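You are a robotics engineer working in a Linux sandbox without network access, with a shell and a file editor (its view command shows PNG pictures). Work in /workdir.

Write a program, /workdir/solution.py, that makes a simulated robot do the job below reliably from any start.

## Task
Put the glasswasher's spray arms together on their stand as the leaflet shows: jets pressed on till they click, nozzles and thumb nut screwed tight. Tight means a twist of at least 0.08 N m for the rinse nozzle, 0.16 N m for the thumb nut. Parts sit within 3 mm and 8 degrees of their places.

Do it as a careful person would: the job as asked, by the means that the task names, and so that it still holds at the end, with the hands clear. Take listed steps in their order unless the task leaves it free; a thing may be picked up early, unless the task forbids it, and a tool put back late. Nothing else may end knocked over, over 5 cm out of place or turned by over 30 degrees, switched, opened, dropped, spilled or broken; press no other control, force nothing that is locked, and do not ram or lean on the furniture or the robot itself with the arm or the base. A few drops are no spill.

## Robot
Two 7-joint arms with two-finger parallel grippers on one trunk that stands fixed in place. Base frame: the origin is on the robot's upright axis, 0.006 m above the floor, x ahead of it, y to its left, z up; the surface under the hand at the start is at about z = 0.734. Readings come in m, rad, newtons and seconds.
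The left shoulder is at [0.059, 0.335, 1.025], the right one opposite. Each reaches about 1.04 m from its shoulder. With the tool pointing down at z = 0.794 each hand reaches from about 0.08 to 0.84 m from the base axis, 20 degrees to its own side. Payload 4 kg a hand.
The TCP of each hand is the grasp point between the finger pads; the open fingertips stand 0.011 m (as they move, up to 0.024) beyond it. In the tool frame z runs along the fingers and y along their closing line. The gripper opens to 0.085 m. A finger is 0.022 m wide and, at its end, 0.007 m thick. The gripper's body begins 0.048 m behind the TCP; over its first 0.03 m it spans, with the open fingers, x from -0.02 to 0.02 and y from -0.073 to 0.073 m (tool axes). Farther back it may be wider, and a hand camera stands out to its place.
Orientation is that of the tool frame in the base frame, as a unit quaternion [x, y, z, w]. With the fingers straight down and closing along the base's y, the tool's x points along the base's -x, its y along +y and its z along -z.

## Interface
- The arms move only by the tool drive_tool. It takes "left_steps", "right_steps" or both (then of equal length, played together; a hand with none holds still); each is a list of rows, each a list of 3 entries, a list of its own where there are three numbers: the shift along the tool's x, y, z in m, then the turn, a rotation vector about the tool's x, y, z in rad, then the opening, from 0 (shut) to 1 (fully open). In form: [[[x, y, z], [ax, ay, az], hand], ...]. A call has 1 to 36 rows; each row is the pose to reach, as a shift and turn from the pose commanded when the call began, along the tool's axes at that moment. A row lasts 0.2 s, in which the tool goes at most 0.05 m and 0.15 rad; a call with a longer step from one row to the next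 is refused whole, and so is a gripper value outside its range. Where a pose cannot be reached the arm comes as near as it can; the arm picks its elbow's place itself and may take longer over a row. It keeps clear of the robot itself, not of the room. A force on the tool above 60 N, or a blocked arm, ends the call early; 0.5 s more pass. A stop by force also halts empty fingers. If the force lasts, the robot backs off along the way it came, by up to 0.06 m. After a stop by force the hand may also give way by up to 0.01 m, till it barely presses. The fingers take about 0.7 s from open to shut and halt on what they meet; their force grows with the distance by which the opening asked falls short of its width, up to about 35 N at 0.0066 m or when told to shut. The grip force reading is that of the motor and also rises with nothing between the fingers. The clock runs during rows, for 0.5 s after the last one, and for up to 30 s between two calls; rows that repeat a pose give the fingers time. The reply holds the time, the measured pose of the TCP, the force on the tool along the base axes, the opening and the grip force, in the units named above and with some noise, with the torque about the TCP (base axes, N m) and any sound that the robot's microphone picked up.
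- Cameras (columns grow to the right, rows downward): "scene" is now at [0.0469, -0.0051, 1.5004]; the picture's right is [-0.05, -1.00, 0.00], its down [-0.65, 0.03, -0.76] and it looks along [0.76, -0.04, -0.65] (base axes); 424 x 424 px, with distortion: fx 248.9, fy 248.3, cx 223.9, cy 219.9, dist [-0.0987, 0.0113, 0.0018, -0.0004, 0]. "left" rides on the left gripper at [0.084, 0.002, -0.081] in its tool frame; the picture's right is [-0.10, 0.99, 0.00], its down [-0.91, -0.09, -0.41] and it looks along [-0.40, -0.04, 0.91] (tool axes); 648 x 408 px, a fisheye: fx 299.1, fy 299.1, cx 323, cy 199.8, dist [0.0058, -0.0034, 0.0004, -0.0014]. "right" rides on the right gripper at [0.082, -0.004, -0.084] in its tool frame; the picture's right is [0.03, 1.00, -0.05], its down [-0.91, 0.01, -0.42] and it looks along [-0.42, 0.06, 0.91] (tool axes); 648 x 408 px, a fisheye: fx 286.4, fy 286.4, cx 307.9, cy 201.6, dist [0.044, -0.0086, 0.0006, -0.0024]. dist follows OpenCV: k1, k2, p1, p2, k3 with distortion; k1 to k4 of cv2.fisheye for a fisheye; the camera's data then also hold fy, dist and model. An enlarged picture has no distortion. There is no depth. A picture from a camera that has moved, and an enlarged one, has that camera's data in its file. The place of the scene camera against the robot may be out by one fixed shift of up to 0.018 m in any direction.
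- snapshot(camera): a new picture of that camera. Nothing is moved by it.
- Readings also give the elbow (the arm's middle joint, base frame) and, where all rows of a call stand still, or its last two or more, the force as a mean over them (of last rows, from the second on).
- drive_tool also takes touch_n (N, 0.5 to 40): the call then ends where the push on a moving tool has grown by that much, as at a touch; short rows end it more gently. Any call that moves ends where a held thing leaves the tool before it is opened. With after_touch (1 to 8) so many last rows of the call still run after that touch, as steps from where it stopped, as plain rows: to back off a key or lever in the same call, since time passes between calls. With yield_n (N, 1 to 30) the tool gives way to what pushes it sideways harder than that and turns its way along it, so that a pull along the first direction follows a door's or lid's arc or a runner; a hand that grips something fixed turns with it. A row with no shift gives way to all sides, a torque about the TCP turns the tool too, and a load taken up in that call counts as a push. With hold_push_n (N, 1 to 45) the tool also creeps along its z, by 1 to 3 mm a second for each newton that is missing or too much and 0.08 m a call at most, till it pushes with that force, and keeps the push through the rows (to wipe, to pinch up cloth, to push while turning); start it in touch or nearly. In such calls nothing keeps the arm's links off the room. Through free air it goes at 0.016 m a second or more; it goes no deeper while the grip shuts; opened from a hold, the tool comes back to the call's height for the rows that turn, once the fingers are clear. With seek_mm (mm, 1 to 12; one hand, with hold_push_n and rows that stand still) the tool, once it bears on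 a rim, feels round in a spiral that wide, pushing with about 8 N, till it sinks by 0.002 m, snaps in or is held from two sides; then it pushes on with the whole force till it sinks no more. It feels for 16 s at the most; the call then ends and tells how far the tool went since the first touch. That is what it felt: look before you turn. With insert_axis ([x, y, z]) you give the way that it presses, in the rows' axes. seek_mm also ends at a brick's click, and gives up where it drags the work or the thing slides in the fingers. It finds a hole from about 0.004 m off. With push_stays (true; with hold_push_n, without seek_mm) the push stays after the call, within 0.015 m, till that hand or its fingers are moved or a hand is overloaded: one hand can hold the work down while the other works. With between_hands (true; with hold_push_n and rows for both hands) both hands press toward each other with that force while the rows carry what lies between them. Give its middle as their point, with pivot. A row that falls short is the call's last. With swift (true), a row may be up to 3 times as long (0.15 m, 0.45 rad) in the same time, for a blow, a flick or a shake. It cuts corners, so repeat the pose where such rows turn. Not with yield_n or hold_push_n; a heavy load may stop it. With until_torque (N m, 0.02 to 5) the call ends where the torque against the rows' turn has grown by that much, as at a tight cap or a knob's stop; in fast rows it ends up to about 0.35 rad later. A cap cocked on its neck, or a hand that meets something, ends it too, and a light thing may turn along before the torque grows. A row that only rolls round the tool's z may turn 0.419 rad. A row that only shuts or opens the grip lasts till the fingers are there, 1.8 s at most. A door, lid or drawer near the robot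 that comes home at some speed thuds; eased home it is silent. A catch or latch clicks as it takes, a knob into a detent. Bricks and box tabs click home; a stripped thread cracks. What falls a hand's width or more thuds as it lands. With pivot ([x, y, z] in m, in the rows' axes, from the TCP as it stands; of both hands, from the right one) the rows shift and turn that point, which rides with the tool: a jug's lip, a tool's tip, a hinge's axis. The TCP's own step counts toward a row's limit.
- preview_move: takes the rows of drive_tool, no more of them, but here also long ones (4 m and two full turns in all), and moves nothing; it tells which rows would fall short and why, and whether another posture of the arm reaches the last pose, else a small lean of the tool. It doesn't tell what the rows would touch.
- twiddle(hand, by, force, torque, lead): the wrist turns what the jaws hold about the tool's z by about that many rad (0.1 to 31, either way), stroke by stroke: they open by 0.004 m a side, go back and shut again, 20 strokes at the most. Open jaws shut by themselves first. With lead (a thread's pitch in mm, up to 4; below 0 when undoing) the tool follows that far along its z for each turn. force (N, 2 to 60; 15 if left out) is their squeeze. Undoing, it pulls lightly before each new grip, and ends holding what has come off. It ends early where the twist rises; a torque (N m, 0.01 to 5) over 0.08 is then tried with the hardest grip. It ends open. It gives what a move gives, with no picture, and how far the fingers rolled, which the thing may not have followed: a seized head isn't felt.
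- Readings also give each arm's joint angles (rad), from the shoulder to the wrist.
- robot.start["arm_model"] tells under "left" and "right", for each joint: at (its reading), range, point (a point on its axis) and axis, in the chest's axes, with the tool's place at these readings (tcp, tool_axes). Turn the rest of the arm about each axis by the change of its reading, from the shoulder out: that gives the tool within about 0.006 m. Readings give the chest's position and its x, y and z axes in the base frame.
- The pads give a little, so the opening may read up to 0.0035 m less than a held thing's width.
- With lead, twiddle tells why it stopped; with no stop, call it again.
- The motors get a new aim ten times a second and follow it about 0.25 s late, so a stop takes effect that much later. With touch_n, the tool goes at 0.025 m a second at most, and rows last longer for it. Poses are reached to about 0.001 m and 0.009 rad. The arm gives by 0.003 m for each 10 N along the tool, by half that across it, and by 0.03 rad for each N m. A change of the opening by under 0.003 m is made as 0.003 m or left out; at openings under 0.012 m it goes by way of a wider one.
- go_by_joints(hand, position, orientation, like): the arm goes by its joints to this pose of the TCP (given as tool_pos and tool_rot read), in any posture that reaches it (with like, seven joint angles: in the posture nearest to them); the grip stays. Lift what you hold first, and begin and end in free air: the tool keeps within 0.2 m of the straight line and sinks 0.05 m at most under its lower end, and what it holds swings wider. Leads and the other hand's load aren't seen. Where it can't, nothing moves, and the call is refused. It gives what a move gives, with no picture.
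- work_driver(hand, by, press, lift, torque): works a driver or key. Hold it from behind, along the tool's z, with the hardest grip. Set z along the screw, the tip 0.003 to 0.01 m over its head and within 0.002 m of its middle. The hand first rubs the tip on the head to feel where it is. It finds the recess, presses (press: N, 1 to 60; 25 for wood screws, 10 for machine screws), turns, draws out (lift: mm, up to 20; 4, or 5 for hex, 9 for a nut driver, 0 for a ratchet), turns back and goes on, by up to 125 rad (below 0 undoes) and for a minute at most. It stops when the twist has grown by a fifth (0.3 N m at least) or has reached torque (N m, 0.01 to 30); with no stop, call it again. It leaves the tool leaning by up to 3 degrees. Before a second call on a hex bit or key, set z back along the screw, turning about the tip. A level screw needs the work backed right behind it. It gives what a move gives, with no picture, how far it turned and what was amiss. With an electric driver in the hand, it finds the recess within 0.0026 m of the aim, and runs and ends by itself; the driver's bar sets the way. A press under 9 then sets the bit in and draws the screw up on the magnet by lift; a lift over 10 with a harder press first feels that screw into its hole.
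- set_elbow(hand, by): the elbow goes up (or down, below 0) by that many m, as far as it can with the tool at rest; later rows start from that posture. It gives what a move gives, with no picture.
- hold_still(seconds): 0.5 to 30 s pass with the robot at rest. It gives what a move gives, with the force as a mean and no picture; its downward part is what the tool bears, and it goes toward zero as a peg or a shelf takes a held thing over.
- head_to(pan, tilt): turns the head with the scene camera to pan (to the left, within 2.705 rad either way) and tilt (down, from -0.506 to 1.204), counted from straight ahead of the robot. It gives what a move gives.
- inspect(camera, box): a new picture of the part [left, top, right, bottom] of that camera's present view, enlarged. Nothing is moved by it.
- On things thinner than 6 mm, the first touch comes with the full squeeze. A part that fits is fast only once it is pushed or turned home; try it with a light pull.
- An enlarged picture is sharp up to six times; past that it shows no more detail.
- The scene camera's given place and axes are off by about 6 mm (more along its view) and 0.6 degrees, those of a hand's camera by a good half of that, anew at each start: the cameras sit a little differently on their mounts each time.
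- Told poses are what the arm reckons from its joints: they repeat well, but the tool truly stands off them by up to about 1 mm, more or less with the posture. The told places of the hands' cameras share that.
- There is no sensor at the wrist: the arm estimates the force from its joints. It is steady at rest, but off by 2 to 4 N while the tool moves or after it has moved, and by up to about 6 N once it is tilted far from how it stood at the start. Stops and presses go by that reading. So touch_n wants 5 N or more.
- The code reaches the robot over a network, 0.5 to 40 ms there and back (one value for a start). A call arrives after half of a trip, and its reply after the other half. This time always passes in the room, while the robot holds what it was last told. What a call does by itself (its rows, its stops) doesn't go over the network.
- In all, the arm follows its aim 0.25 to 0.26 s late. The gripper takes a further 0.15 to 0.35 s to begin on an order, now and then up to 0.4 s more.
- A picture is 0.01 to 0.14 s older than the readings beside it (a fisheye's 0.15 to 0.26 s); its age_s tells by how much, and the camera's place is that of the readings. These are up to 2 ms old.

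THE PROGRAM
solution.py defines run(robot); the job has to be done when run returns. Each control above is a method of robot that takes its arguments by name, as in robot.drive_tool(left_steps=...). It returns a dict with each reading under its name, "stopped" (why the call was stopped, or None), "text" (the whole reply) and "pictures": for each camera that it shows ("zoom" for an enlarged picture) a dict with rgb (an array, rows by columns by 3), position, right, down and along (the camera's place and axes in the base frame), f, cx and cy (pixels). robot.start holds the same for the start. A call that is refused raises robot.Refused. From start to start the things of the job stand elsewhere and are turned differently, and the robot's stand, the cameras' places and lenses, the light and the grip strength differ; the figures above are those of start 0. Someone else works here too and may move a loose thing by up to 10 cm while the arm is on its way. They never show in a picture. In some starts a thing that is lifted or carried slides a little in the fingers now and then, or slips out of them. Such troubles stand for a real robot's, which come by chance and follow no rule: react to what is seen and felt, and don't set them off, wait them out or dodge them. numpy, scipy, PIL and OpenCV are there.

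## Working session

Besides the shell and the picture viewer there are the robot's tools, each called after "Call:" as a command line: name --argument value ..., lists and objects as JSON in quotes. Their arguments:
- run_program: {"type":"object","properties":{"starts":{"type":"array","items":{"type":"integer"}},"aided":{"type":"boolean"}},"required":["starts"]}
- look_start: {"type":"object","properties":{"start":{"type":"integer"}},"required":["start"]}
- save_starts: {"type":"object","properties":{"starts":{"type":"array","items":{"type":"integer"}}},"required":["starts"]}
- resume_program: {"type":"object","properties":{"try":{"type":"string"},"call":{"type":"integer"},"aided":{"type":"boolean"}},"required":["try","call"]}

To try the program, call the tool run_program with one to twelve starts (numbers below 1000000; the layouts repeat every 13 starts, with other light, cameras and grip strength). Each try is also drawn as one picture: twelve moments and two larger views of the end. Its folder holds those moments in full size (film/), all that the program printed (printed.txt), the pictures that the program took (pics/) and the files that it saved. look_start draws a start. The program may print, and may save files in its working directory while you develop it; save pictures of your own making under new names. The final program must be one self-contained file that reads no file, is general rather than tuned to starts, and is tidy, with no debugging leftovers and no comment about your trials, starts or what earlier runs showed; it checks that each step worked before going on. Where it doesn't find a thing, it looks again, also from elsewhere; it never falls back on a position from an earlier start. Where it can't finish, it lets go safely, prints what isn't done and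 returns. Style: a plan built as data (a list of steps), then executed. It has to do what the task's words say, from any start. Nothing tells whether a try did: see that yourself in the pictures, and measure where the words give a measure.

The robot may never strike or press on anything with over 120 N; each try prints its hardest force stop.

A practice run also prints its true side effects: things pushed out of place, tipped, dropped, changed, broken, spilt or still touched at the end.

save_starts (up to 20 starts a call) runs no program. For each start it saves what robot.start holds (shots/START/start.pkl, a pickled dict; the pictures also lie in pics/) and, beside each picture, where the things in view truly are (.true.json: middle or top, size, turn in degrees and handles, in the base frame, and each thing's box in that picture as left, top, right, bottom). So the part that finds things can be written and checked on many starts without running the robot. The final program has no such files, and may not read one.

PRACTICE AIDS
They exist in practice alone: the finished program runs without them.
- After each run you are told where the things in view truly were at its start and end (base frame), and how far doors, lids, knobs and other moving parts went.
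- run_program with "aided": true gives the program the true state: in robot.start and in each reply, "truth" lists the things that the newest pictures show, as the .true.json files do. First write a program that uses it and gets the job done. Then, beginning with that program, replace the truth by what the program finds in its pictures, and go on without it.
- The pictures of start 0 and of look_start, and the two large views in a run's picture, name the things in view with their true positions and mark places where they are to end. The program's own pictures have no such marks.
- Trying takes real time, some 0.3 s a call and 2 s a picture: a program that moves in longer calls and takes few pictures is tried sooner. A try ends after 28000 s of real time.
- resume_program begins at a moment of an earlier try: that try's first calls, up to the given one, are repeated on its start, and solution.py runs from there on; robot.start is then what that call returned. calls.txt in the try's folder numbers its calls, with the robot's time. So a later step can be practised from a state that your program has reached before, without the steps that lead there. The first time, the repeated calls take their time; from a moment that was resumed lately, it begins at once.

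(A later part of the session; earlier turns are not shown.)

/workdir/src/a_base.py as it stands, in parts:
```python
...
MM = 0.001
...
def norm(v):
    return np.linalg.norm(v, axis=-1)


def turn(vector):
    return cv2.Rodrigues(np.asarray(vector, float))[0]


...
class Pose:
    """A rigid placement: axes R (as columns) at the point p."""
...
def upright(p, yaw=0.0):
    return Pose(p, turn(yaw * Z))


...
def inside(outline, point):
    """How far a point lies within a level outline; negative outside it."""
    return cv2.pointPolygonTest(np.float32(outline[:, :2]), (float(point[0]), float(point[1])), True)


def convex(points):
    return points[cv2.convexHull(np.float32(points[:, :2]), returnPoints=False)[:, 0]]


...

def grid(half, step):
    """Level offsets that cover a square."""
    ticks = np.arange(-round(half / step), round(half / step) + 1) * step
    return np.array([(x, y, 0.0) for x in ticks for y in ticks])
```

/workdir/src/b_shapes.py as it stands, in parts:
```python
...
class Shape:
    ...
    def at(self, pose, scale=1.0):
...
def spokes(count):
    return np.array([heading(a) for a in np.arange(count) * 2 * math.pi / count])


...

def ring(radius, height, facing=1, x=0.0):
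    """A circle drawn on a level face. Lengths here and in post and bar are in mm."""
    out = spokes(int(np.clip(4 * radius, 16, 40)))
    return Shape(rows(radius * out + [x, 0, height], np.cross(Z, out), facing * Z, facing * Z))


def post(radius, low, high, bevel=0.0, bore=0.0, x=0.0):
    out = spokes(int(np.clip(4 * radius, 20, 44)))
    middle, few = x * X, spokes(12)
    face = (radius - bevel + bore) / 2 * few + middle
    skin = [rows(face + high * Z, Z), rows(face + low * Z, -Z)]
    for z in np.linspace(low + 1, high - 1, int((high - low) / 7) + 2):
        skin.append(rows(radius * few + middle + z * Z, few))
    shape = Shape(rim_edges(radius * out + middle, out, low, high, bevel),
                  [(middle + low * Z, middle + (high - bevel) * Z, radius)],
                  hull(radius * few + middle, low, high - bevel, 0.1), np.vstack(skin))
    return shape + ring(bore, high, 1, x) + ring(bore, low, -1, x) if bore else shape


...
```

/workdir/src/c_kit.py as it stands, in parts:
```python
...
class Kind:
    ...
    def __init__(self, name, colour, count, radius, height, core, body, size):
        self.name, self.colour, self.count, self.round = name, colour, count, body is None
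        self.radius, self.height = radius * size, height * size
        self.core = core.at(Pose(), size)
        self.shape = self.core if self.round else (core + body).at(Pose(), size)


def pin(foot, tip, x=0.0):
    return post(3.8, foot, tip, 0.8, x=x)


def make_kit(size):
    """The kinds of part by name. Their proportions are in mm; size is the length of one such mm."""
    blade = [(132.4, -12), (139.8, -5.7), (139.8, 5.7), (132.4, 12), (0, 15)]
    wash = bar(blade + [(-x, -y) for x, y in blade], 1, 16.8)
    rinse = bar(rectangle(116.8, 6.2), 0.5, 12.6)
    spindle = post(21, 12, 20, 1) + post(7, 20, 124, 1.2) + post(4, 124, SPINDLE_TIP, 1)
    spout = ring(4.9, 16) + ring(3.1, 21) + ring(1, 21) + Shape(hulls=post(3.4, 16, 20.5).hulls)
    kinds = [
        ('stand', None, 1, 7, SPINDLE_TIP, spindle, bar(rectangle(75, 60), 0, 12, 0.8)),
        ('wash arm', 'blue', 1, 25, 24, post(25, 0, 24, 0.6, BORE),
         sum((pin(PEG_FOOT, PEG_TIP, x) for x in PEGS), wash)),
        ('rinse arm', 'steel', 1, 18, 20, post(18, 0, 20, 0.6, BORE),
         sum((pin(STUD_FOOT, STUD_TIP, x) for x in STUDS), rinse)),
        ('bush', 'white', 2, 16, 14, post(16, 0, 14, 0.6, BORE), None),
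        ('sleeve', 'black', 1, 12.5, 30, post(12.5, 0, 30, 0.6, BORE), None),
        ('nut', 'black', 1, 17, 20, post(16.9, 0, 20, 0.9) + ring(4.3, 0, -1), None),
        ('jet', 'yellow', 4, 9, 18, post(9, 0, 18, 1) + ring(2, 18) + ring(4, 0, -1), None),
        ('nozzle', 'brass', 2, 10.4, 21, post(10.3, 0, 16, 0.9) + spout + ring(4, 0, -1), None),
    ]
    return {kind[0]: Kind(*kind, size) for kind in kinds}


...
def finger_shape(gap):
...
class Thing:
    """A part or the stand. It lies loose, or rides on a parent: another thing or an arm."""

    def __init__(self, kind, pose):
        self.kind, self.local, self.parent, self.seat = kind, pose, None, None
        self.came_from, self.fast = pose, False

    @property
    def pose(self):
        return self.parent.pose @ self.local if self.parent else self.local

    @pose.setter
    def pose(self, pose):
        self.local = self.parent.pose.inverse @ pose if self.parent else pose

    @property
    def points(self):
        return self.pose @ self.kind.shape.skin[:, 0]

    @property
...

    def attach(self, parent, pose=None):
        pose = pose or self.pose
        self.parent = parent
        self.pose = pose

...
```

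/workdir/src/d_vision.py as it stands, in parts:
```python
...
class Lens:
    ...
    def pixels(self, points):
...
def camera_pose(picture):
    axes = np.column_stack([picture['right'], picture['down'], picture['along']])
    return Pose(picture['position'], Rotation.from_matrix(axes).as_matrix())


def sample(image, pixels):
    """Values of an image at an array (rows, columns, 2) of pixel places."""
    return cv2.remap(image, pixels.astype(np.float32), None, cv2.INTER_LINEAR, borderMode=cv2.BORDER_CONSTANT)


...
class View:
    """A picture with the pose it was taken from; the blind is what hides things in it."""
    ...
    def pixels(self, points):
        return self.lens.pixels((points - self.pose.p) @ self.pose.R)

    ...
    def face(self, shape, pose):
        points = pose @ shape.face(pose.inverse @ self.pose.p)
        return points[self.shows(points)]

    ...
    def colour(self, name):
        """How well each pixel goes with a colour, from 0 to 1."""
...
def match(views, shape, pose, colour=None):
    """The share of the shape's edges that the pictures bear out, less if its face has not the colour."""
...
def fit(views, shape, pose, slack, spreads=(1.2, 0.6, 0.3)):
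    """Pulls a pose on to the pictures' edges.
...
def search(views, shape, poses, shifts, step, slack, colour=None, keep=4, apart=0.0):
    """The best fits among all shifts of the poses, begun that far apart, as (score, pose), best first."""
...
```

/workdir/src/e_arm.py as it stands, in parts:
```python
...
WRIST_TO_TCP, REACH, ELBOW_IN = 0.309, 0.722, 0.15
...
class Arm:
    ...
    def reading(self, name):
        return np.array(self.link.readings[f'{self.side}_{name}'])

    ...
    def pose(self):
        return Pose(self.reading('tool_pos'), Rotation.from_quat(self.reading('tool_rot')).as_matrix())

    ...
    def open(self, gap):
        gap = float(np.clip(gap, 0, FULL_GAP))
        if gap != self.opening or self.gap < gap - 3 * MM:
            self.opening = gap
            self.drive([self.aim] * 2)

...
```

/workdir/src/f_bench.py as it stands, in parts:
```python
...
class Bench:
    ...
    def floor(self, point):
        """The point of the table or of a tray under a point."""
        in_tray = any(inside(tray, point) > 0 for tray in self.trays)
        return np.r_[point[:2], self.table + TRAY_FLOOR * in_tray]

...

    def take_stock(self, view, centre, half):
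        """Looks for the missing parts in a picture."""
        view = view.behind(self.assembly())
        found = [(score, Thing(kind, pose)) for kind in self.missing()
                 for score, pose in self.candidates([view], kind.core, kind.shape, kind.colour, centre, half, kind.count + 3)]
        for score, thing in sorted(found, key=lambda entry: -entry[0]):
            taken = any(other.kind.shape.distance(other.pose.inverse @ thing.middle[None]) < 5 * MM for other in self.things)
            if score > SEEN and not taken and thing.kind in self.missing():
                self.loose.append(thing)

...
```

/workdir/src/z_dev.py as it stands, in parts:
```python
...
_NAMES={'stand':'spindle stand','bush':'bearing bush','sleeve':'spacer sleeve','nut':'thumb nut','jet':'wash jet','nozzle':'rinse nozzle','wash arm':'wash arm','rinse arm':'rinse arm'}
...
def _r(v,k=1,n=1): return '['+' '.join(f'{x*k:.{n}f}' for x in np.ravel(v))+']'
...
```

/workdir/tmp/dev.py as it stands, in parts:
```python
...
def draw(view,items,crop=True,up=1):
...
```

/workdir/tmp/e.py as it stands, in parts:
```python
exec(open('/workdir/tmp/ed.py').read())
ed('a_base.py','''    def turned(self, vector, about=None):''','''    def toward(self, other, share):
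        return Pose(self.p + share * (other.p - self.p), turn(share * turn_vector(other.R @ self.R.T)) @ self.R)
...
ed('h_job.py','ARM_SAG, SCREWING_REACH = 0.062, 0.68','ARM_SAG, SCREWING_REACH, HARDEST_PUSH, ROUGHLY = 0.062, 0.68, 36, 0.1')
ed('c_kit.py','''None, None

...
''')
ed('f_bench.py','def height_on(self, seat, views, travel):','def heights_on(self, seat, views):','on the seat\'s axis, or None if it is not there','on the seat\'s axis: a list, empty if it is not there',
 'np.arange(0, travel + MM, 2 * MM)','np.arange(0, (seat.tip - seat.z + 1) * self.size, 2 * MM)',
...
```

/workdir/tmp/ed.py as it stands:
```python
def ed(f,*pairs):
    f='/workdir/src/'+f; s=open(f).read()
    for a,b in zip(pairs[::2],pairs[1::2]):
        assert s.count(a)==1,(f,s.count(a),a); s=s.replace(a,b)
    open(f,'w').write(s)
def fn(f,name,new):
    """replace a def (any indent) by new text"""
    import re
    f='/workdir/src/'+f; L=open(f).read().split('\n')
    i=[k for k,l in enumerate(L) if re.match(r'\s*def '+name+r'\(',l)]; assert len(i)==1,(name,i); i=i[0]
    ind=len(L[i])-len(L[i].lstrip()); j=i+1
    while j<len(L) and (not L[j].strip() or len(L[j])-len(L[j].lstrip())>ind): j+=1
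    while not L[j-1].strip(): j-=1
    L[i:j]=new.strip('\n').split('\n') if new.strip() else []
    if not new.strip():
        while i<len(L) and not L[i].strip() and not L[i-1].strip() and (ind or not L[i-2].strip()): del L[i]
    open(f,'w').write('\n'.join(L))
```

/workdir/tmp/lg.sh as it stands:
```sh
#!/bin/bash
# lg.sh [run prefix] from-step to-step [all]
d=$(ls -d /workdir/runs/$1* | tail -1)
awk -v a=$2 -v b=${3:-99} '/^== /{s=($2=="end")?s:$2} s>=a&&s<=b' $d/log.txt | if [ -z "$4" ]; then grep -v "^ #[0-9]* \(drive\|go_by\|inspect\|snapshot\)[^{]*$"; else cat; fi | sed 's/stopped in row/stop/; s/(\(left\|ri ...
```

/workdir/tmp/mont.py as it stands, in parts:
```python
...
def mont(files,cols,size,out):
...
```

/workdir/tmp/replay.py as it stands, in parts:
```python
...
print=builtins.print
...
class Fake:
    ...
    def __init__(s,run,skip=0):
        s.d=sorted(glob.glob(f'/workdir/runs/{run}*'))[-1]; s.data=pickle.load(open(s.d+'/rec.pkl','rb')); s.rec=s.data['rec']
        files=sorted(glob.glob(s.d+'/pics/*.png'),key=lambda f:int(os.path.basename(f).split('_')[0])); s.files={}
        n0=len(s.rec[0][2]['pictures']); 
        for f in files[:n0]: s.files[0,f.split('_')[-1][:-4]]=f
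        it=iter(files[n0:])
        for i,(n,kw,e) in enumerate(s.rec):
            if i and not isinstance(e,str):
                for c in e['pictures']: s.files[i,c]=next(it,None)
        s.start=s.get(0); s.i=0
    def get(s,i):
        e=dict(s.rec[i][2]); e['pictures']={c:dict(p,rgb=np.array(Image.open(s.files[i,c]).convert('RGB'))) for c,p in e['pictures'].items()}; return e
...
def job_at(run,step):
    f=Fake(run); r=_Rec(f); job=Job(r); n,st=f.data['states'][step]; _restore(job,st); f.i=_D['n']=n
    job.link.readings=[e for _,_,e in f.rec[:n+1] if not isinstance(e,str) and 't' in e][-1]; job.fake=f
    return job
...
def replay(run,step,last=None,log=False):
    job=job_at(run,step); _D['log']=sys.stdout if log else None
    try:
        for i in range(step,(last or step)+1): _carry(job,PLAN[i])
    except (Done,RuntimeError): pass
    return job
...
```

View /workdir/runs/029_start7/film.png

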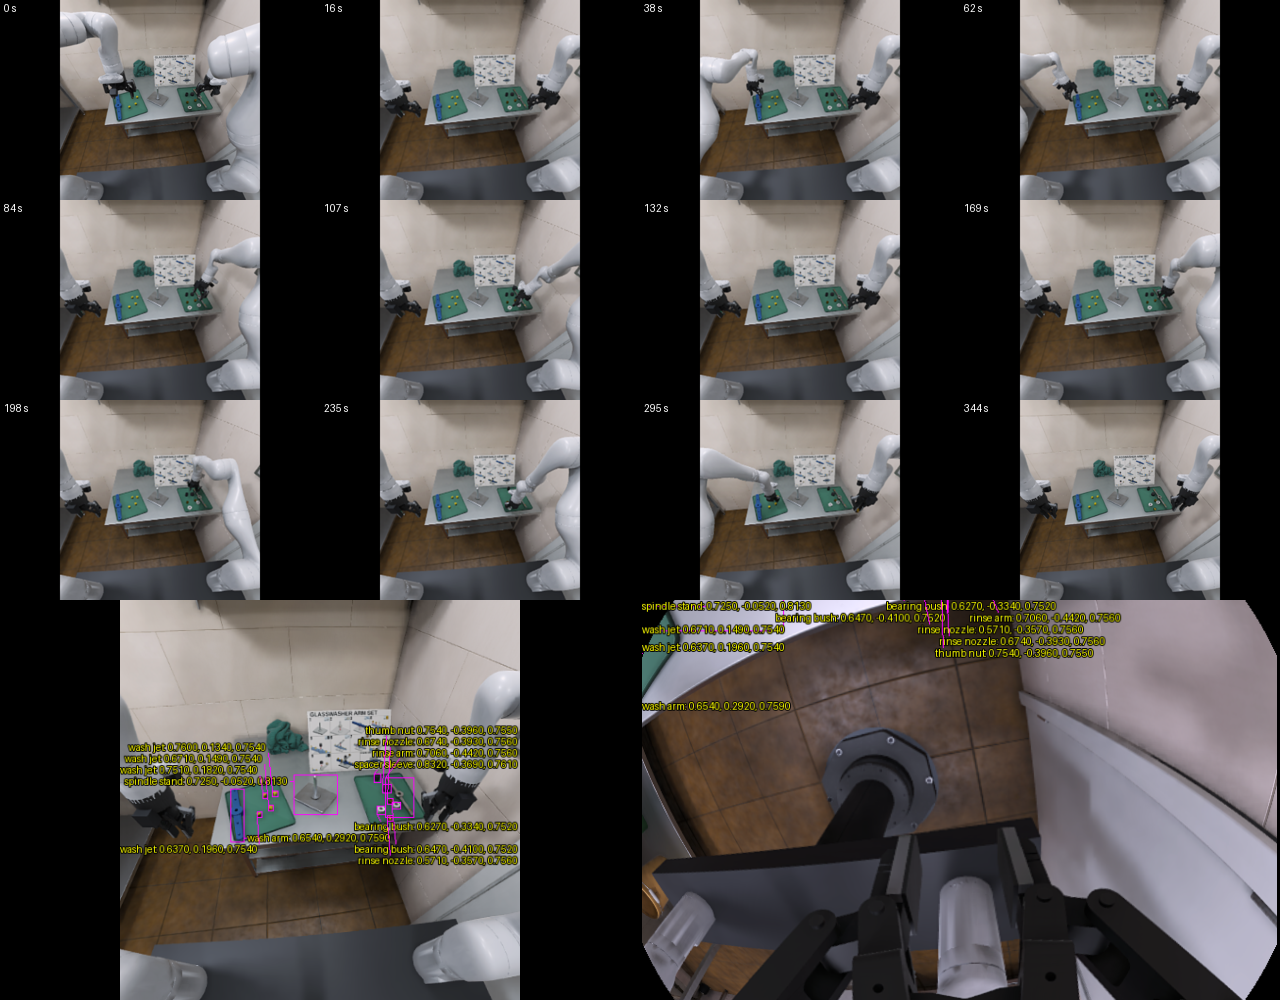

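```bash
cd /workdir && cat > tmp/t.py <<'E'
exec(open('/workdir/tmp/replay.py').read())
for run,st in (('029_start7',3),('029_start4',3),('028_start9',4)):
    job=job_at(run,st); arm=job.arms[0]; b=job.bench
    area=convex(np.vstack(b.trays+[o.shoulder+0.12*spokes(4) for o in job.arms]))
    print(run,'ahead',job.ahead,[t.mean(0) for t in b.trays]); J=[]
    for i,(n,k,e) in enumerate(job.fake.rec):
        if isinstance(e,str) or 't' not in e: continue
        job.link.readings=e; w=arm.pose@(-WRIST_TO_TCP*Z); el=arm.reading('elbow')
        if 'blocked' in str(e.get('stopped')): print(i,'elbow',el,'jut %.3f'%-inside(area,el),'wrist',w,'jut %.3f'%-inside(area,w),arm.reading('joint angles'))
        else: J.append((round(-inside(area,el),3),i,el.round(2)))
    print(sorted(J,key=lambda x:-x[0])[:3])
print(arm.limits.T)
E
python3 tmp/t.py
```

```text
029_start7 ahead -0.073 [array([0.6858, 0.2061, 0.7557]), array([ 0.7132, -0.3889,  0.7557])]
78 elbow [ 0.1582 -0.5559  1.3661] jut 0.091 wrist [ 0.3181 -0.4897  1.1029] jut 0.002 [-1.131  0.635 -0.785  2.29  -0.969 -0.276  1.421]
147 elbow [ 0.3179 -0.5408  1.281 ] jut 0.052 wrist [ 0.5078 -0.4572  1.0445] jut -0.058 [-0.665  0.923 -0.609  1.777 -0.803  0.269  1.899]
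[(0.091, 79, array([ 0.16, -0.56,  1.37])), (-0.019, 149, array([ 0.25, -0.46,  1.38])), (-0.064, 94, array([ 0.31, -0.42,  1.35]))]
029_start4 ahead 0.033 [array([0.6747, 0.3134, 0.7446]), array([ 0.7197, -0.3321,  0.7446])]
119 elbow [ 0.448  -0.4188  1.161 ] jut -0.035 wrist [ 0.739  -0.4698  1.0542] jut 0.013 [-0.211  1.241 -0.023  0.679 -0.867  1.363  1.85 ]
130 elbow [ 0.378 -0.453  1.272] jut -0.000 wrist [ 0.5776 -0.486   1.0308] jut 0.031 [-0.353  0.944 -0.099  1.508 -0.967  1.154  2.363]
132 elbow [ 0.3749 -0.4508  1.2758] jut -0.003 wrist [ 0.578  -0.4851  1.0386] jut 0.030 [-0.353  0.932 -0.099  1.506 -0.96   1.168  2.339]
134 elbow [ 0.3701 -0.449   1.2831] jut -0.004 wrist [ 0.5779 -0.4848  1.0498] jut 0.029 [-0.353  0.911 -0.099  1.506 -0.955  1.178  2.32 ]
[(0.003, 129, array([ 0.37, -0.46,  1.28])), (-0.003, 133, array([ 0.37, -0.45,  1.28])), (-0.025, 0, array([ 0.27, -0.43,  1.38]))]
028_start9 ahead -0.656 [array([ 0.3359, -0.6821,  0.7516]), array([ 0.803 , -0.2245,  0.7516])]
64 elbow [ 0.135  -0.649   1.2882] jut -0.021 wrist [ 0.4142 -0.548   1.1827] jut -0.200 [-1.307  0.908 -1.325  1.845  0.792  0.571  0.297]
91 elbow [ 0.1351 -0.6601  1.276 ] jut -0.016 wrist [ 0.4108 -0.5477  1.1716] jut -0.203 [-1.316  0.948 -1.344  1.866  0.901  0.559  0.171]
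[(-0.077, 239, array([ 0.21, -0.65,  1.25])), (-0.078, 240, array([ 0.21, -0.65,  1.25])), (-0.078, 242, array([ 0.21, -0.65,  1.25]))]
[[-3.0543 -2.1991 -3.0543  0.0349 -3.0543 -2.042  -3.0543]
 [ 3.0543  2.1991  3.0543  2.5307  3.0543  2.042   3.0543]]
```

```bash
cd /workdir
cat > tmp/ds.py <<'E'
exec(open('/workdir/tmp/replay.py').read())
import re
REV={v:k for k,v in _NAMES.items()}
def view_of(job,i):
    f=job.fake; e=f.get(i); side=f.rec[i][1]['camera']; arm=[a for a in job.arms if a.side==side][0]
    job.link.readings=[x for _,_,x in f.rec[:i+1] if not isinstance(x,str) and 't' in x][-1]
    p=list(e['pictures'].values())[0]; v=View(p,camera_pose(p)@arm.mount_error,finger_shape(arm.gap).at(arm.pose)); v.raw=p['rgb']; v.truth=e.get('truth'); v.arm=arm
    return v
def marks(job,tag): return [int(m) for m in re.findall(rf'^X {tag} (\d+)',open(job.fake.d+'/log.txt').read(),re.M)]
E
cat > tmp/t.py <<'E'
exec(open('/workdir/tmp/ds.py').read())
ims=[]
for k in (1,7,2,10,5):
    job=job_at(f'029_start{k}' if k!=1 else '029_start1/../029_start1/',3) if k!=1 else None
E
sed -i "s#s.d=sorted(glob.glob(f'/workdir/runs/{run}\*'))\[-1\]#s.d=f'/workdir/runs/{run}' if os.path.isdir(f'/workdir/runs/{run}') else sorted(glob.glob(f'/workdir/runs/{run}*'))[-1]#" tmp/replay.py
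sed -i 's#^d=.*#d=/workdir/runs/$1; [ -d $d ] || d=$(ls -d /workdir/runs/$1* | tail -1)#' tmp/lg.sh
cat > tmp/t.py <<'E'
exec(open('/workdir/tmp/ds.py').read())
ims=[]
for k in (1,7,2,10,5):
    job=job_at(f'029_start{k}',3)
    ims+=[view_of(job,i).raw for i in marks(job,'close')]
mont(ims,6,220,'tmp/a.png'); print(len(ims))
E
python3 tmp/t.py
```

```text
24
```

View /workdir/tmp/a.png

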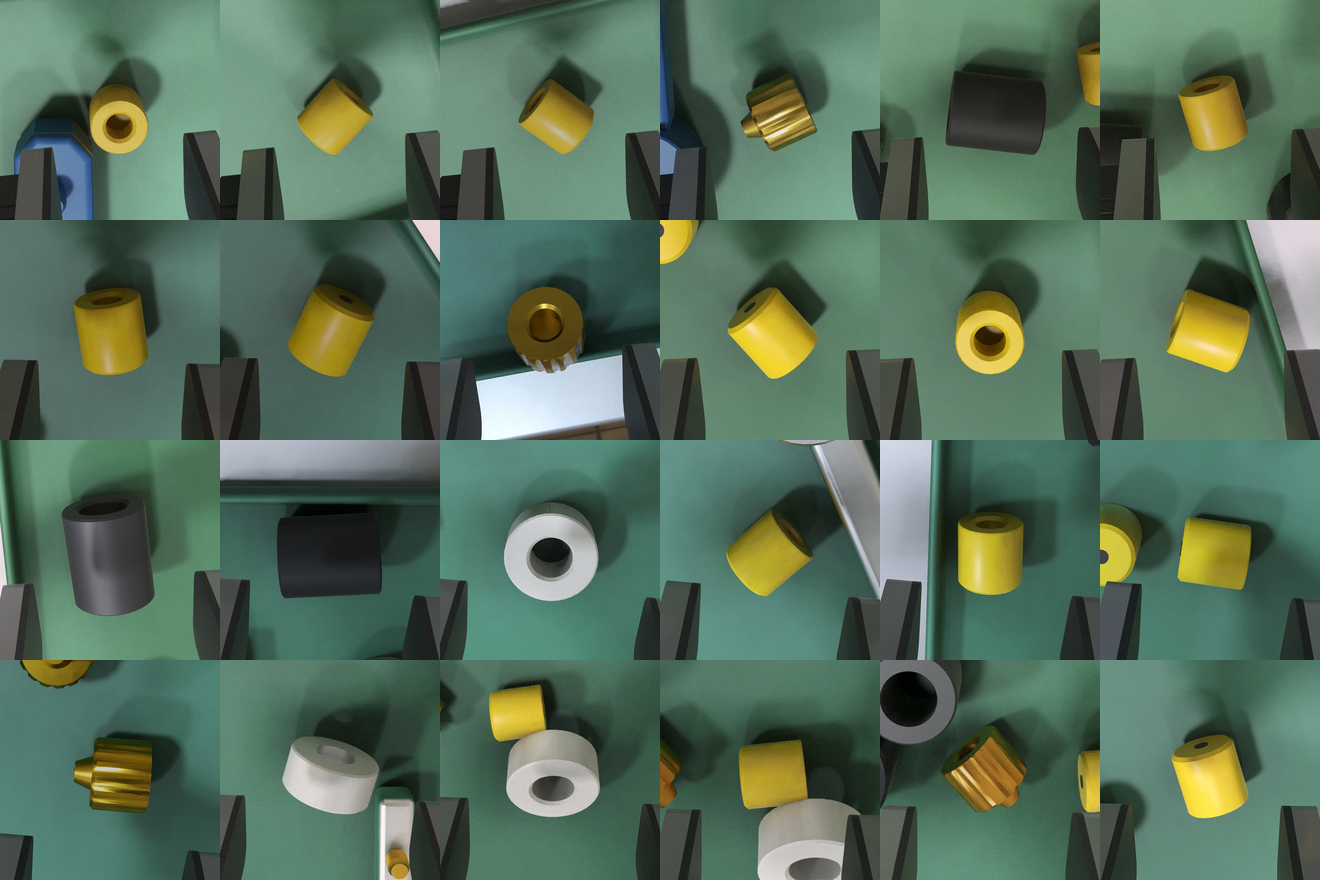

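```bash
cd /workdir && tmp/lg.sh 028_start9 4 4 all | grep -v "candidates\|search" | cut -c1-120 | grep -n " l \|choose\|!!" | head -8
cat > tmp/e1.py <<'E'
exec(open('/workdir/tmp/ed.py').read())
ed('c_kit.py','''        self.shape = self.core if self.round else (core + body).at(Pose(), size)
''','''        self.shape = self.core if self.round else (core + body).at(Pose(), size)

    def rest(self, tilt):
        """The part's pose on the floor over the origin, with its top tipped toward x."""
        pose = Pose(R=turn(tilt * Y)) @ Pose(-self.height / 2 * Z)
        return pose + -(pose @ self.shape.edges[:, 0])[:, 2].min() * Z
''','''    def attach(self''','''    @property
    def tilt(self):
        return math.acos(np.clip(self.pose.R[2, 2], -1, 1))

    def attach(self''')
E
python3 tmp/e1.py
cat > tmp/t.py <<'E'
exec(open('/workdir/tmp/ds.py').read())
ims=[]
for k,i,name,tilt in ((1,189,'jet',np.pi),(2,204,'jet',np.pi),(10,162,'bush',np.pi),(7,190,'nozzle',2.51),(2,215,'sleeve',np.pi/2),(10,180,'nozzle',np.pi/2)):
    job=job_at(f'029_start{k}',3); b=job.bench; v=view_of(job,i); kind=b.kit[name]; rest=kind.rest(tilt)
    t=min((t for t in v.truth if REV.get(t['name'])==name),key=lambda t:norm(np.array(t['centre'])-v.arm.pose.p))
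    s,p=search([v],kind.shape.at(rest),[upright(b.floor(t['centre']),y) for y in np.arange(0,6.28,.3)],grid(.006,MM),MM,[.002,.002,.002,0,0,.1])[0]; p=p@rest
    print(name,'%.2f'%s,' '.join(f'{r:.1f}:{match([v],ring(r,0,-1).at(Pose(),b.size),p):.1f}' for r in np.arange(3.5,10,.25) if match([v],ring(r,0,-1).at(Pose(),b.size),p)>.25))
    ims.append(draw(v,[(kind.shape,p)],up=2))
mont(ims,3,400,'tmp/a.png')
E
python3 tmp/t.py
```

```text
2: choose_grasp left lean 0.80 at [-11 0 27] twist 0.25->-0.12 stretch 0.676->0.694
5: #31 drive l n=36 t=70 p=[301.3 -341.3 867.0] F=[1 0 -2] gap=85.3 q3=0.17 q4=1.42 q7=-0.6 
6: #32 drive l n=15 t=73 p=[302.9 -523.2 796.4] F=[-1 -0 0] gap=85.3 q3=0.23 q4=0.83 q7=-0.6 
7: #33 drive l n=2 t=75 p=[303.0 -523.0 795.5] F=[0 0 1] gap=44.3 q3=0.23 q4=0.83 q7=-0.6 
10: #35 drive l n=3 t=76 p=[304.6 -523.0 791.9] F=[-1 1 1] gap=44.3 q3=0.23 q4=0.83 q7=-0.6 
11: #36 drive l n=9 t=78 p=[304.4 -522.9 766.8] F=[0 0 1] gap=44.3 q3=0.25 q4=0.82 q7=-0.6 {'touch_n': 8} 
12: #37 drive l n=2 t=80 p=[304.3 -523.6 767.5] F=[1 -0 2] gap=31.3 q3=0.25 q4=0.82 q7=-0.6 
13: #38 drive l n=4 t=81 p=[303.7 -522.5 786.0] F=[-1 0 -1] gap=31.3 q3=0.24 q4=0.83 q7=-0.6 
jet 0.80 3.8:0.3 4.0:0.5 4.2:0.6 4.5:0.5 4.8:0.4 5.0:0.6 5.2:0.8 5.5:0.7 5.8:0.4 8.2:0.4 8.5:0.7 8.8:0.9 9.0:0.8 9.2:0.6 9.5:0.4
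jet 0.81 3.8:0.3 4.0:0.5 4.2:0.6 4.5:0.5 4.8:0.3 5.0:0.6 5.2:0.8 5.5:0.7 5.8:0.4 8.2:0.4 8.5:0.7 8.8:0.9 9.0:0.8 9.2:0.6 9.5:0.3
bush 0.96 6.8:0.4 7.0:0.7 7.2:1.0 7.5:0.8 7.8:0.5 8.0:0.4 8.2:0.6 8.5:0.7 8.8:0.5 9.0:0.3
nozzle 0.67 4.0:0.3 4.2:0.4 4.5:0.5 4.8:0.4 5.0:0.3 5.2:0.6 5.5:0.8 5.8:0.6
sleeve 0.79 4.8:0.3 5.0:0.3 5.2:0.4 5.5:0.4 5.8:0.5 6.0:0.6 6.2:0.6 6.5:0.7 6.8:0.7 7.0:0.7 7.2:0.6 7.5:0.5 7.8:0.4 8.0:0.3 8.2:0.3 8.5:0.3 8.8:0.3 9.0:0.3 9.2:0.3 9.5:0.4 9.8:0.4
nozzle 0.42 3.5:0.3 3.8:0.3 4.0:0.3 4.2:0.3 4.5:0.3 4.8:0.3 5.0:0.3 5.2:0.3 5.5:0.3 5.8:0.3 6.0:0.3 6.2:0.3 6.5:0.3 6.8:0.3 7.0:0.3 7.2:0.3 7.5:0.3 7.8:0.3 8.0:0.3 8.2:0.4 8.5:0.4 8.8:0.4 9.0:0.4 9.2:0.4 9.5:0.4 9.8:0.4
```

View /workdir/tmp/a.png

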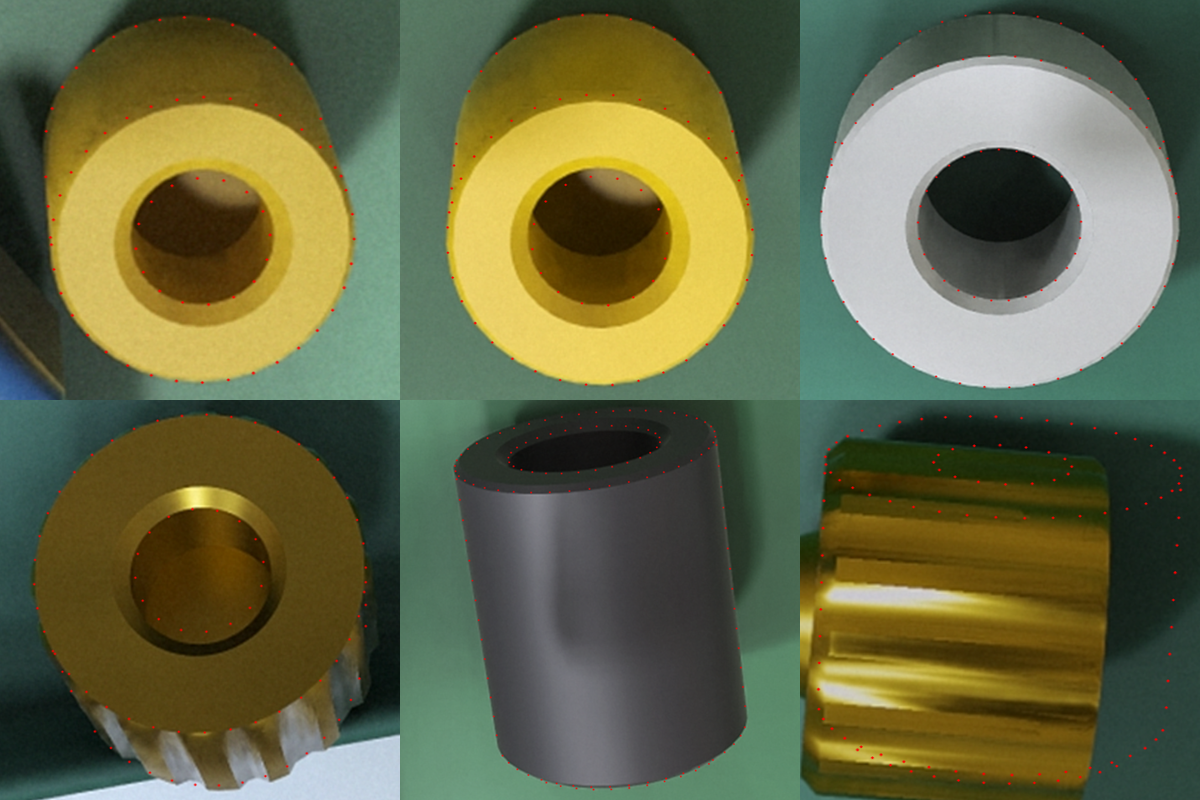

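```bash
cd /workdir && grep -n "def rest\|def tilt" src/c_kit.py && cat > tmp/e1.py <<'E'
exec(open('/workdir/tmp/ed.py').read())
ed('b_shapes.py',"    return shape + ring(bore, high, 1, x) + ring(bore, low, -1, x) if bore else shape","    return shape + ring(bore, high) + socket(bore) if bore else shape",
'''def ring(radius, height, facing=1, x=0.0):''','''def ring(radius, height, facing=1):''',"radius * out + [x, 0, height]","radius * out + height * Z",
'''def post(radius''','''def socket(radius):
    """The chamfered mouth of a hole in the underside."""
    return ring(radius, 0, -1) + ring(radius + 1.15, 0, -1)


def post(radius''')
ed('c_kit.py',"ring(4.3, 0, -1)","socket(4.4)","ring(2, 18) + ring(4, 0, -1)","ring(2, 18) + socket(4.2)","spout + ring(4, 0, -1)","spout + socket(4.4)")
ed('f_bench.py','''    def take_stock(''','''    def resting(self, view, kind, point, tilt):
        """The best fit of a part that rests near a point, tipped by an angle, as (score, pose)."""
        rest, turnable = kind.rest(tilt), 0 < tilt < math.pi
        shape, shifts = kind.shape.at(rest), grid(12 * MM, MM)
        slack = [2 * MM, 2 * MM, MM, 0, 0, 0.15 * turnable]
        score, pose = best_of(search([view], shape, [upright(self.floor(point), yaw)], shifts, MM, slack, kind.colour, 1)[0]
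                              for yaw in np.arange(0, 2 * math.pi, 0.35 if turnable else 7))
        return score, pose @ rest

    def take_stock(''')
ed('a_base.py','''def grid(half''','''def best_of(fits):
    """The fit (score, ...) with the highest score."""
    return max(fits, key=lambda entry: entry[0])


def grid(half''')
E
python3 tmp/e1.py
cat > tmp/t.py <<'E'
exec(open('/workdir/tmp/ds.py').read())
T=(0,np.pi,np.pi/2,.5,2.55)
for k in (1,7,2,10,5):
    job=job_at(f'029_start{k}',3); b=job.bench; L=open(job.fake.d+'/log.txt').read()
    ups=[int(m) for m in re.findall(r'#(\d+) inspect.*\n.*search check_loose',L)]
    for i in marks(job,'close')+ups[::2]:
        v=view_of(job,i); t=min((t for t in v.truth if t['name'] in REV and b.kit[REV[t['name']]].round),key=lambda t:norm(np.array(t['centre'])-v.arm.pose.p),default=None)
        if not t or norm((t['centre']-v.arm.pose.p)[:2])>.03: continue
        kind=b.kit[REV[t['name']]]; t0=time.time(); pt=np.array(t['centre'])+[.004,-.004,0]
        r=[b.resting(v,kind,pt,x) for x in T]; s,p=best_of(r); fl=fit([v],kind.shape,p@Pose(kind.height*Z,turn(np.pi*X)),[MM]*3+[.03,.03,0]); fs=match([v],kind.shape,fl,kind.colour)
        o=b.kit[dict(jet='nozzle',nozzle='jet',bush='nut',nut='sleeve',sleeve='nut')[kind.name]]; os_=max(b.resting(v,o,pt,x)[0] for x in T[:3])
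        print(k,i,kind.name,t['tilt'],_r([x for x,_ in r],100,0),f'flip {fs*100:.0f} other {os_*100:.0f} err {norm(p@(kind.height/2*Z)-t["centre"])*1000:.0f}',f'{time.time()-t0:.0f}s')
E
python3 tmp/t.py
```

```text
20:    def rest(self, tilt):
115:    def tilt(self):
1 189 jet 180 [41 59 30 36 42] flip 43 other 37 err 2 1s
1 193 jet 90 [24 24 72 29 25] flip 57 other 34 err 2 1s
1 197 jet 90 [18 21 73 28 23] flip 59 other 35 err 3 1s
1 200 nozzle 90 [23 28 67 27 27] flip 17 other 53 err 3 1s
1 209 sleeve 90 [23 15 79 25 22] flip 79 other 35 err 1 1s
1 212 jet 90 [28 27 72 30 28] flip 65 other 41 err 1 1s
1 95 jet 0 [83 55 31 53 31] flip 56 other 29 err 1 1s
1 118 bush 0 [94 71 30 44 35] flip 71 other 17 err 1 1s
1 141 jet 0 [89 56 31 64 32] flip 56 other 34 err 2 1s
1 162 jet 0 [93 57 29 68 41] flip 56 other 29 err 2 1s
7 179 jet 90 [29 27 73 31 29] flip 67 other 39 err 1 1s
7 181 jet 90 [22 20 84 25 25] flip 67 other 34 err 1 1s
7 190 nozzle 144 [41 64 27 41 70] flip 30 other 21 err 2 1s
7 100 nozzle 0 [69 46 27 43 41] flip 40 other 27 err 1 1s
7 141 nozzle 0 [73 46 24 45 40] flip 38 other 32 err 2 1s
7 164 jet 0 [90 58 28 61 42] flip 57 other 33 err 1 1s
2 202 jet 90 [24 24 86 27 26] flip 69 other 32 err 1 1s
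2 204 jet 180 [47 68 27 41 48] flip 50 other 36 err 2 1s
2 206 jet 92 [19 21 74 23 25] flip 62 other 30 err 2 1s
2 215 sleeve 90 [14 16 58 25 24] flip 58 other 36 err 1 1s
2 80 bush 0 [92 72 20 52 39] flip 71 other 14 err 1 1s
2 104 bush 0 [93 72 23 53 39] flip 72 other 16 err 1 1s
2 130 nozzle 0 [77 49 24 51 45] flip 39 other 25 err 1 1s
2 154 jet 0 [90 56 28 62 36] flip 57 other 33 err 2 1s
2 178 jet 0 [97 51 29 66 34] flip 50 other 35 err 1 1s
10 159 sleeve 90 [17 16 81 23 22] flip 81 other 31 err 1 1s
10 162 bush 180 [85 88 22 53 49] flip 86 other 15 err 0 1s
10 165 jet 90 [23 23 77 28 26] flip 61 other 35 err 1 1s
10 169 jet 90 [27 27 75 30 31] flip 68 other 39 err 1 1s
10 177 jet 90 [24 21 80 22 24] flip 65 other 38 err 1 1s
10 180 nozzle 90 [24 24 51 25 28] flip 11 other 50 err 6 1s
10 47 bush 0 [91 72 21 53 42] flip 72 other 14 err 1 1s
10 72 sleeve 0 [85 61 26 64 39] flip 60 other 26 err 0 1s
10 89 jet 0 [90 61 37 67 40] flip 60 other 36 err 1 1s
10 114 nozzle 0 [69 50 23 37 41] flip 50 other 25 err 2 1s
10 136 nozzle 0 [71 46 26 43 40] flip 51 other 29 err 2 1s
5 195 bush 90 [16 14 78 19 22] flip 63 other 13 err 1 1s
5 197 bush 151 [19 25 23 65 57] flip 69 other 13 err 2 1s
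5 200 bush 151 [20 25 31 57 62] flip 49 other 18 err 2 1s
5 203 nozzle 90 [23 21 60 26 26] flip 12 other 29 err 2 1s
5 212 jet 90 [25 23 89 29 28] flip 70 other 42 err 0 1s
5 79 jet 0 [83 59 31 61 41] flip 59 other 36 err 2 1s
5 100 bush 0 [87 70 20 51 39] flip 70 other 15 err 2 1s
5 122 nut 0 [54 27 22 32 25] flip 38 other 28 err 2 1s
5 142 nozzle 0 [83 50 23 41 40] flip 38 other 23 err 2 1s
5 167 jet 0 [26 16 30 27 20] flip 30 other 33 err 2 1s
```

```bash
cd /workdir && grep -B4 "sleeve is not" runs/029_start5/log.txt | cut -c1-120; cat > tmp/t.py <<'E'
exec(open('/workdir/tmp/ds.py').read())
job=job_at('029_start5',3); L=open(job.fake.d+'/log.txt').read(); i=int(re.findall(r'#(\d+) inspect.*\n.*\nX the sleeve',L)[0])
mont([view_of(job,j).raw for j in (i,122,167)],3,300,'tmp/a.png')
# colour statistics of true parts in all zoom views
from collections import defaultdict
S=defaultdict(list)
for run,st in [(f'029_start{k}',3) for k in (1,7,2,10,5,4)]+[('028_start9',3)]:
    job=job_at(run,st); b=job.bench
    for i,(n,kw,e) in enumerate(job.fake.rec):
        if n!='inspect' or i>330: continue
        v=view_of(job,i); Lg=np.log(v.rgb+6); med=np.median(Lg[...,1])
        for t in v.truth or []:
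            if t['name'] in REV and t.get('tilt')==0 and REV[t['name']]!='stand':
                kind=b.kit[REV[t['name']]]; p=upright([*t['centre'][:2],t['foot_top_z'][0]],np.radians(t['yaw']))
                if len(v.face(kind.shape,p))<12: continue
                p=fit([v],kind.shape,p,[.002]*3+[0,0,.02])
                if match([v],kind.shape,p)<.45: continue
                px=v.pixels(v.face(kind.shape,p))[None]; c=np.median(sample(Lg,px)[0],0)
                S[kind.name].append((sample(v.colour(kind.colour),px).mean(),c[0]-c[1],c[0]-c[2],np.exp(c[1]),c[1]-med))
for k,o in S.items(): print(k,len(o),' | '.join(_r(x,1,2) for x in np.percentile(o,[0,5,50,95,100],axis=0).T))
E
python3 tmp/t.py
```

```text
 #134 drive l n=13 t=232 p=[477.7 122.0 822.3] F=[-0 -1 -2] gap=85.3 q3=-0.06 q4=2.30 q7=0.1   
 #135 drive l n=2 t=233 p=[477.2 121.8 822.2] F=[-1 -1 -2] gap=37.2 q3=-0.06 q4=2.31 q7=0.1   
 #136 inspect [287, 204, 403, 320]
      search check_loose [0.06 0.05]
X the sleeve is not where it was seen
wash arm 82 [0.51 0.73 1.00 1.00 1.00] | [-0.56 -0.49 -0.34 -0.21 -0.14] | [-1.04 -0.97 -0.74 -0.55 0.02] | [68.48 72.98 117.04 155.46 171.68] | [-0.77 -0.62 -0.06 0.12 0.21]
jet 133 [0.02 0.85 1.00 1.00 1.00] | [0.00 0.02 0.09 0.15 0.22] | [0.30 0.51 1.04 1.60 1.85] | [48.04 73.35 184.70 229.87 260.77] | [-1.10 -0.64 0.29 0.54 0.60]
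nozzle 37 [0.25 0.42 1.00 1.00 1.00] | [-0.35 0.01 0.15 0.49 0.67] | [0.29 0.40 1.17 1.96 2.41] | [45.04 62.79 105.98 156.90 171.33] | [-0.98 -0.63 -0.13 0.28 0.31]
bush 102 [0.89 1.00 1.00 1.00 1.00] | [-0.08 -0.05 0.02 0.19 0.19] | [-0.10 -0.10 0.03 0.26 0.29] | [147.90 182.45 204.31 237.49 249.85] | [0.05 0.39 0.59 0.79 0.84]
sleeve 34 [0.80 0.86 1.00 1.00 1.00] | [-0.25 -0.18 -0.07 0.17 0.18] | [-0.21 -0.20 -0.04 0.24 0.26] | [24.61 25.66 63.28 86.49 93.42] | [-1.70 -1.60 -0.67 -0.35 -0.24]
rinse arm 26 [0.68 0.68 0.69 0.89 1.00] | [-0.08 -0.05 -0.01 0.19 0.21] | [-0.08 -0.08 0.07 0.30 0.35] | [107.64 115.72 144.51 189.68 201.63] | [-0.05 0.02 0.13 0.39 0.53]
nut 28 [0.78 0.86 1.00 1.00 1.00] | [-0.28 -0.11 -0.03 0.16 0.19] | [-0.22 -0.21 -0.04 0.25 0.31] | [22.66 43.69 63.12 92.58 97.82] | [-1.77 -0.89 -0.63 -0.27 -0.15]
```

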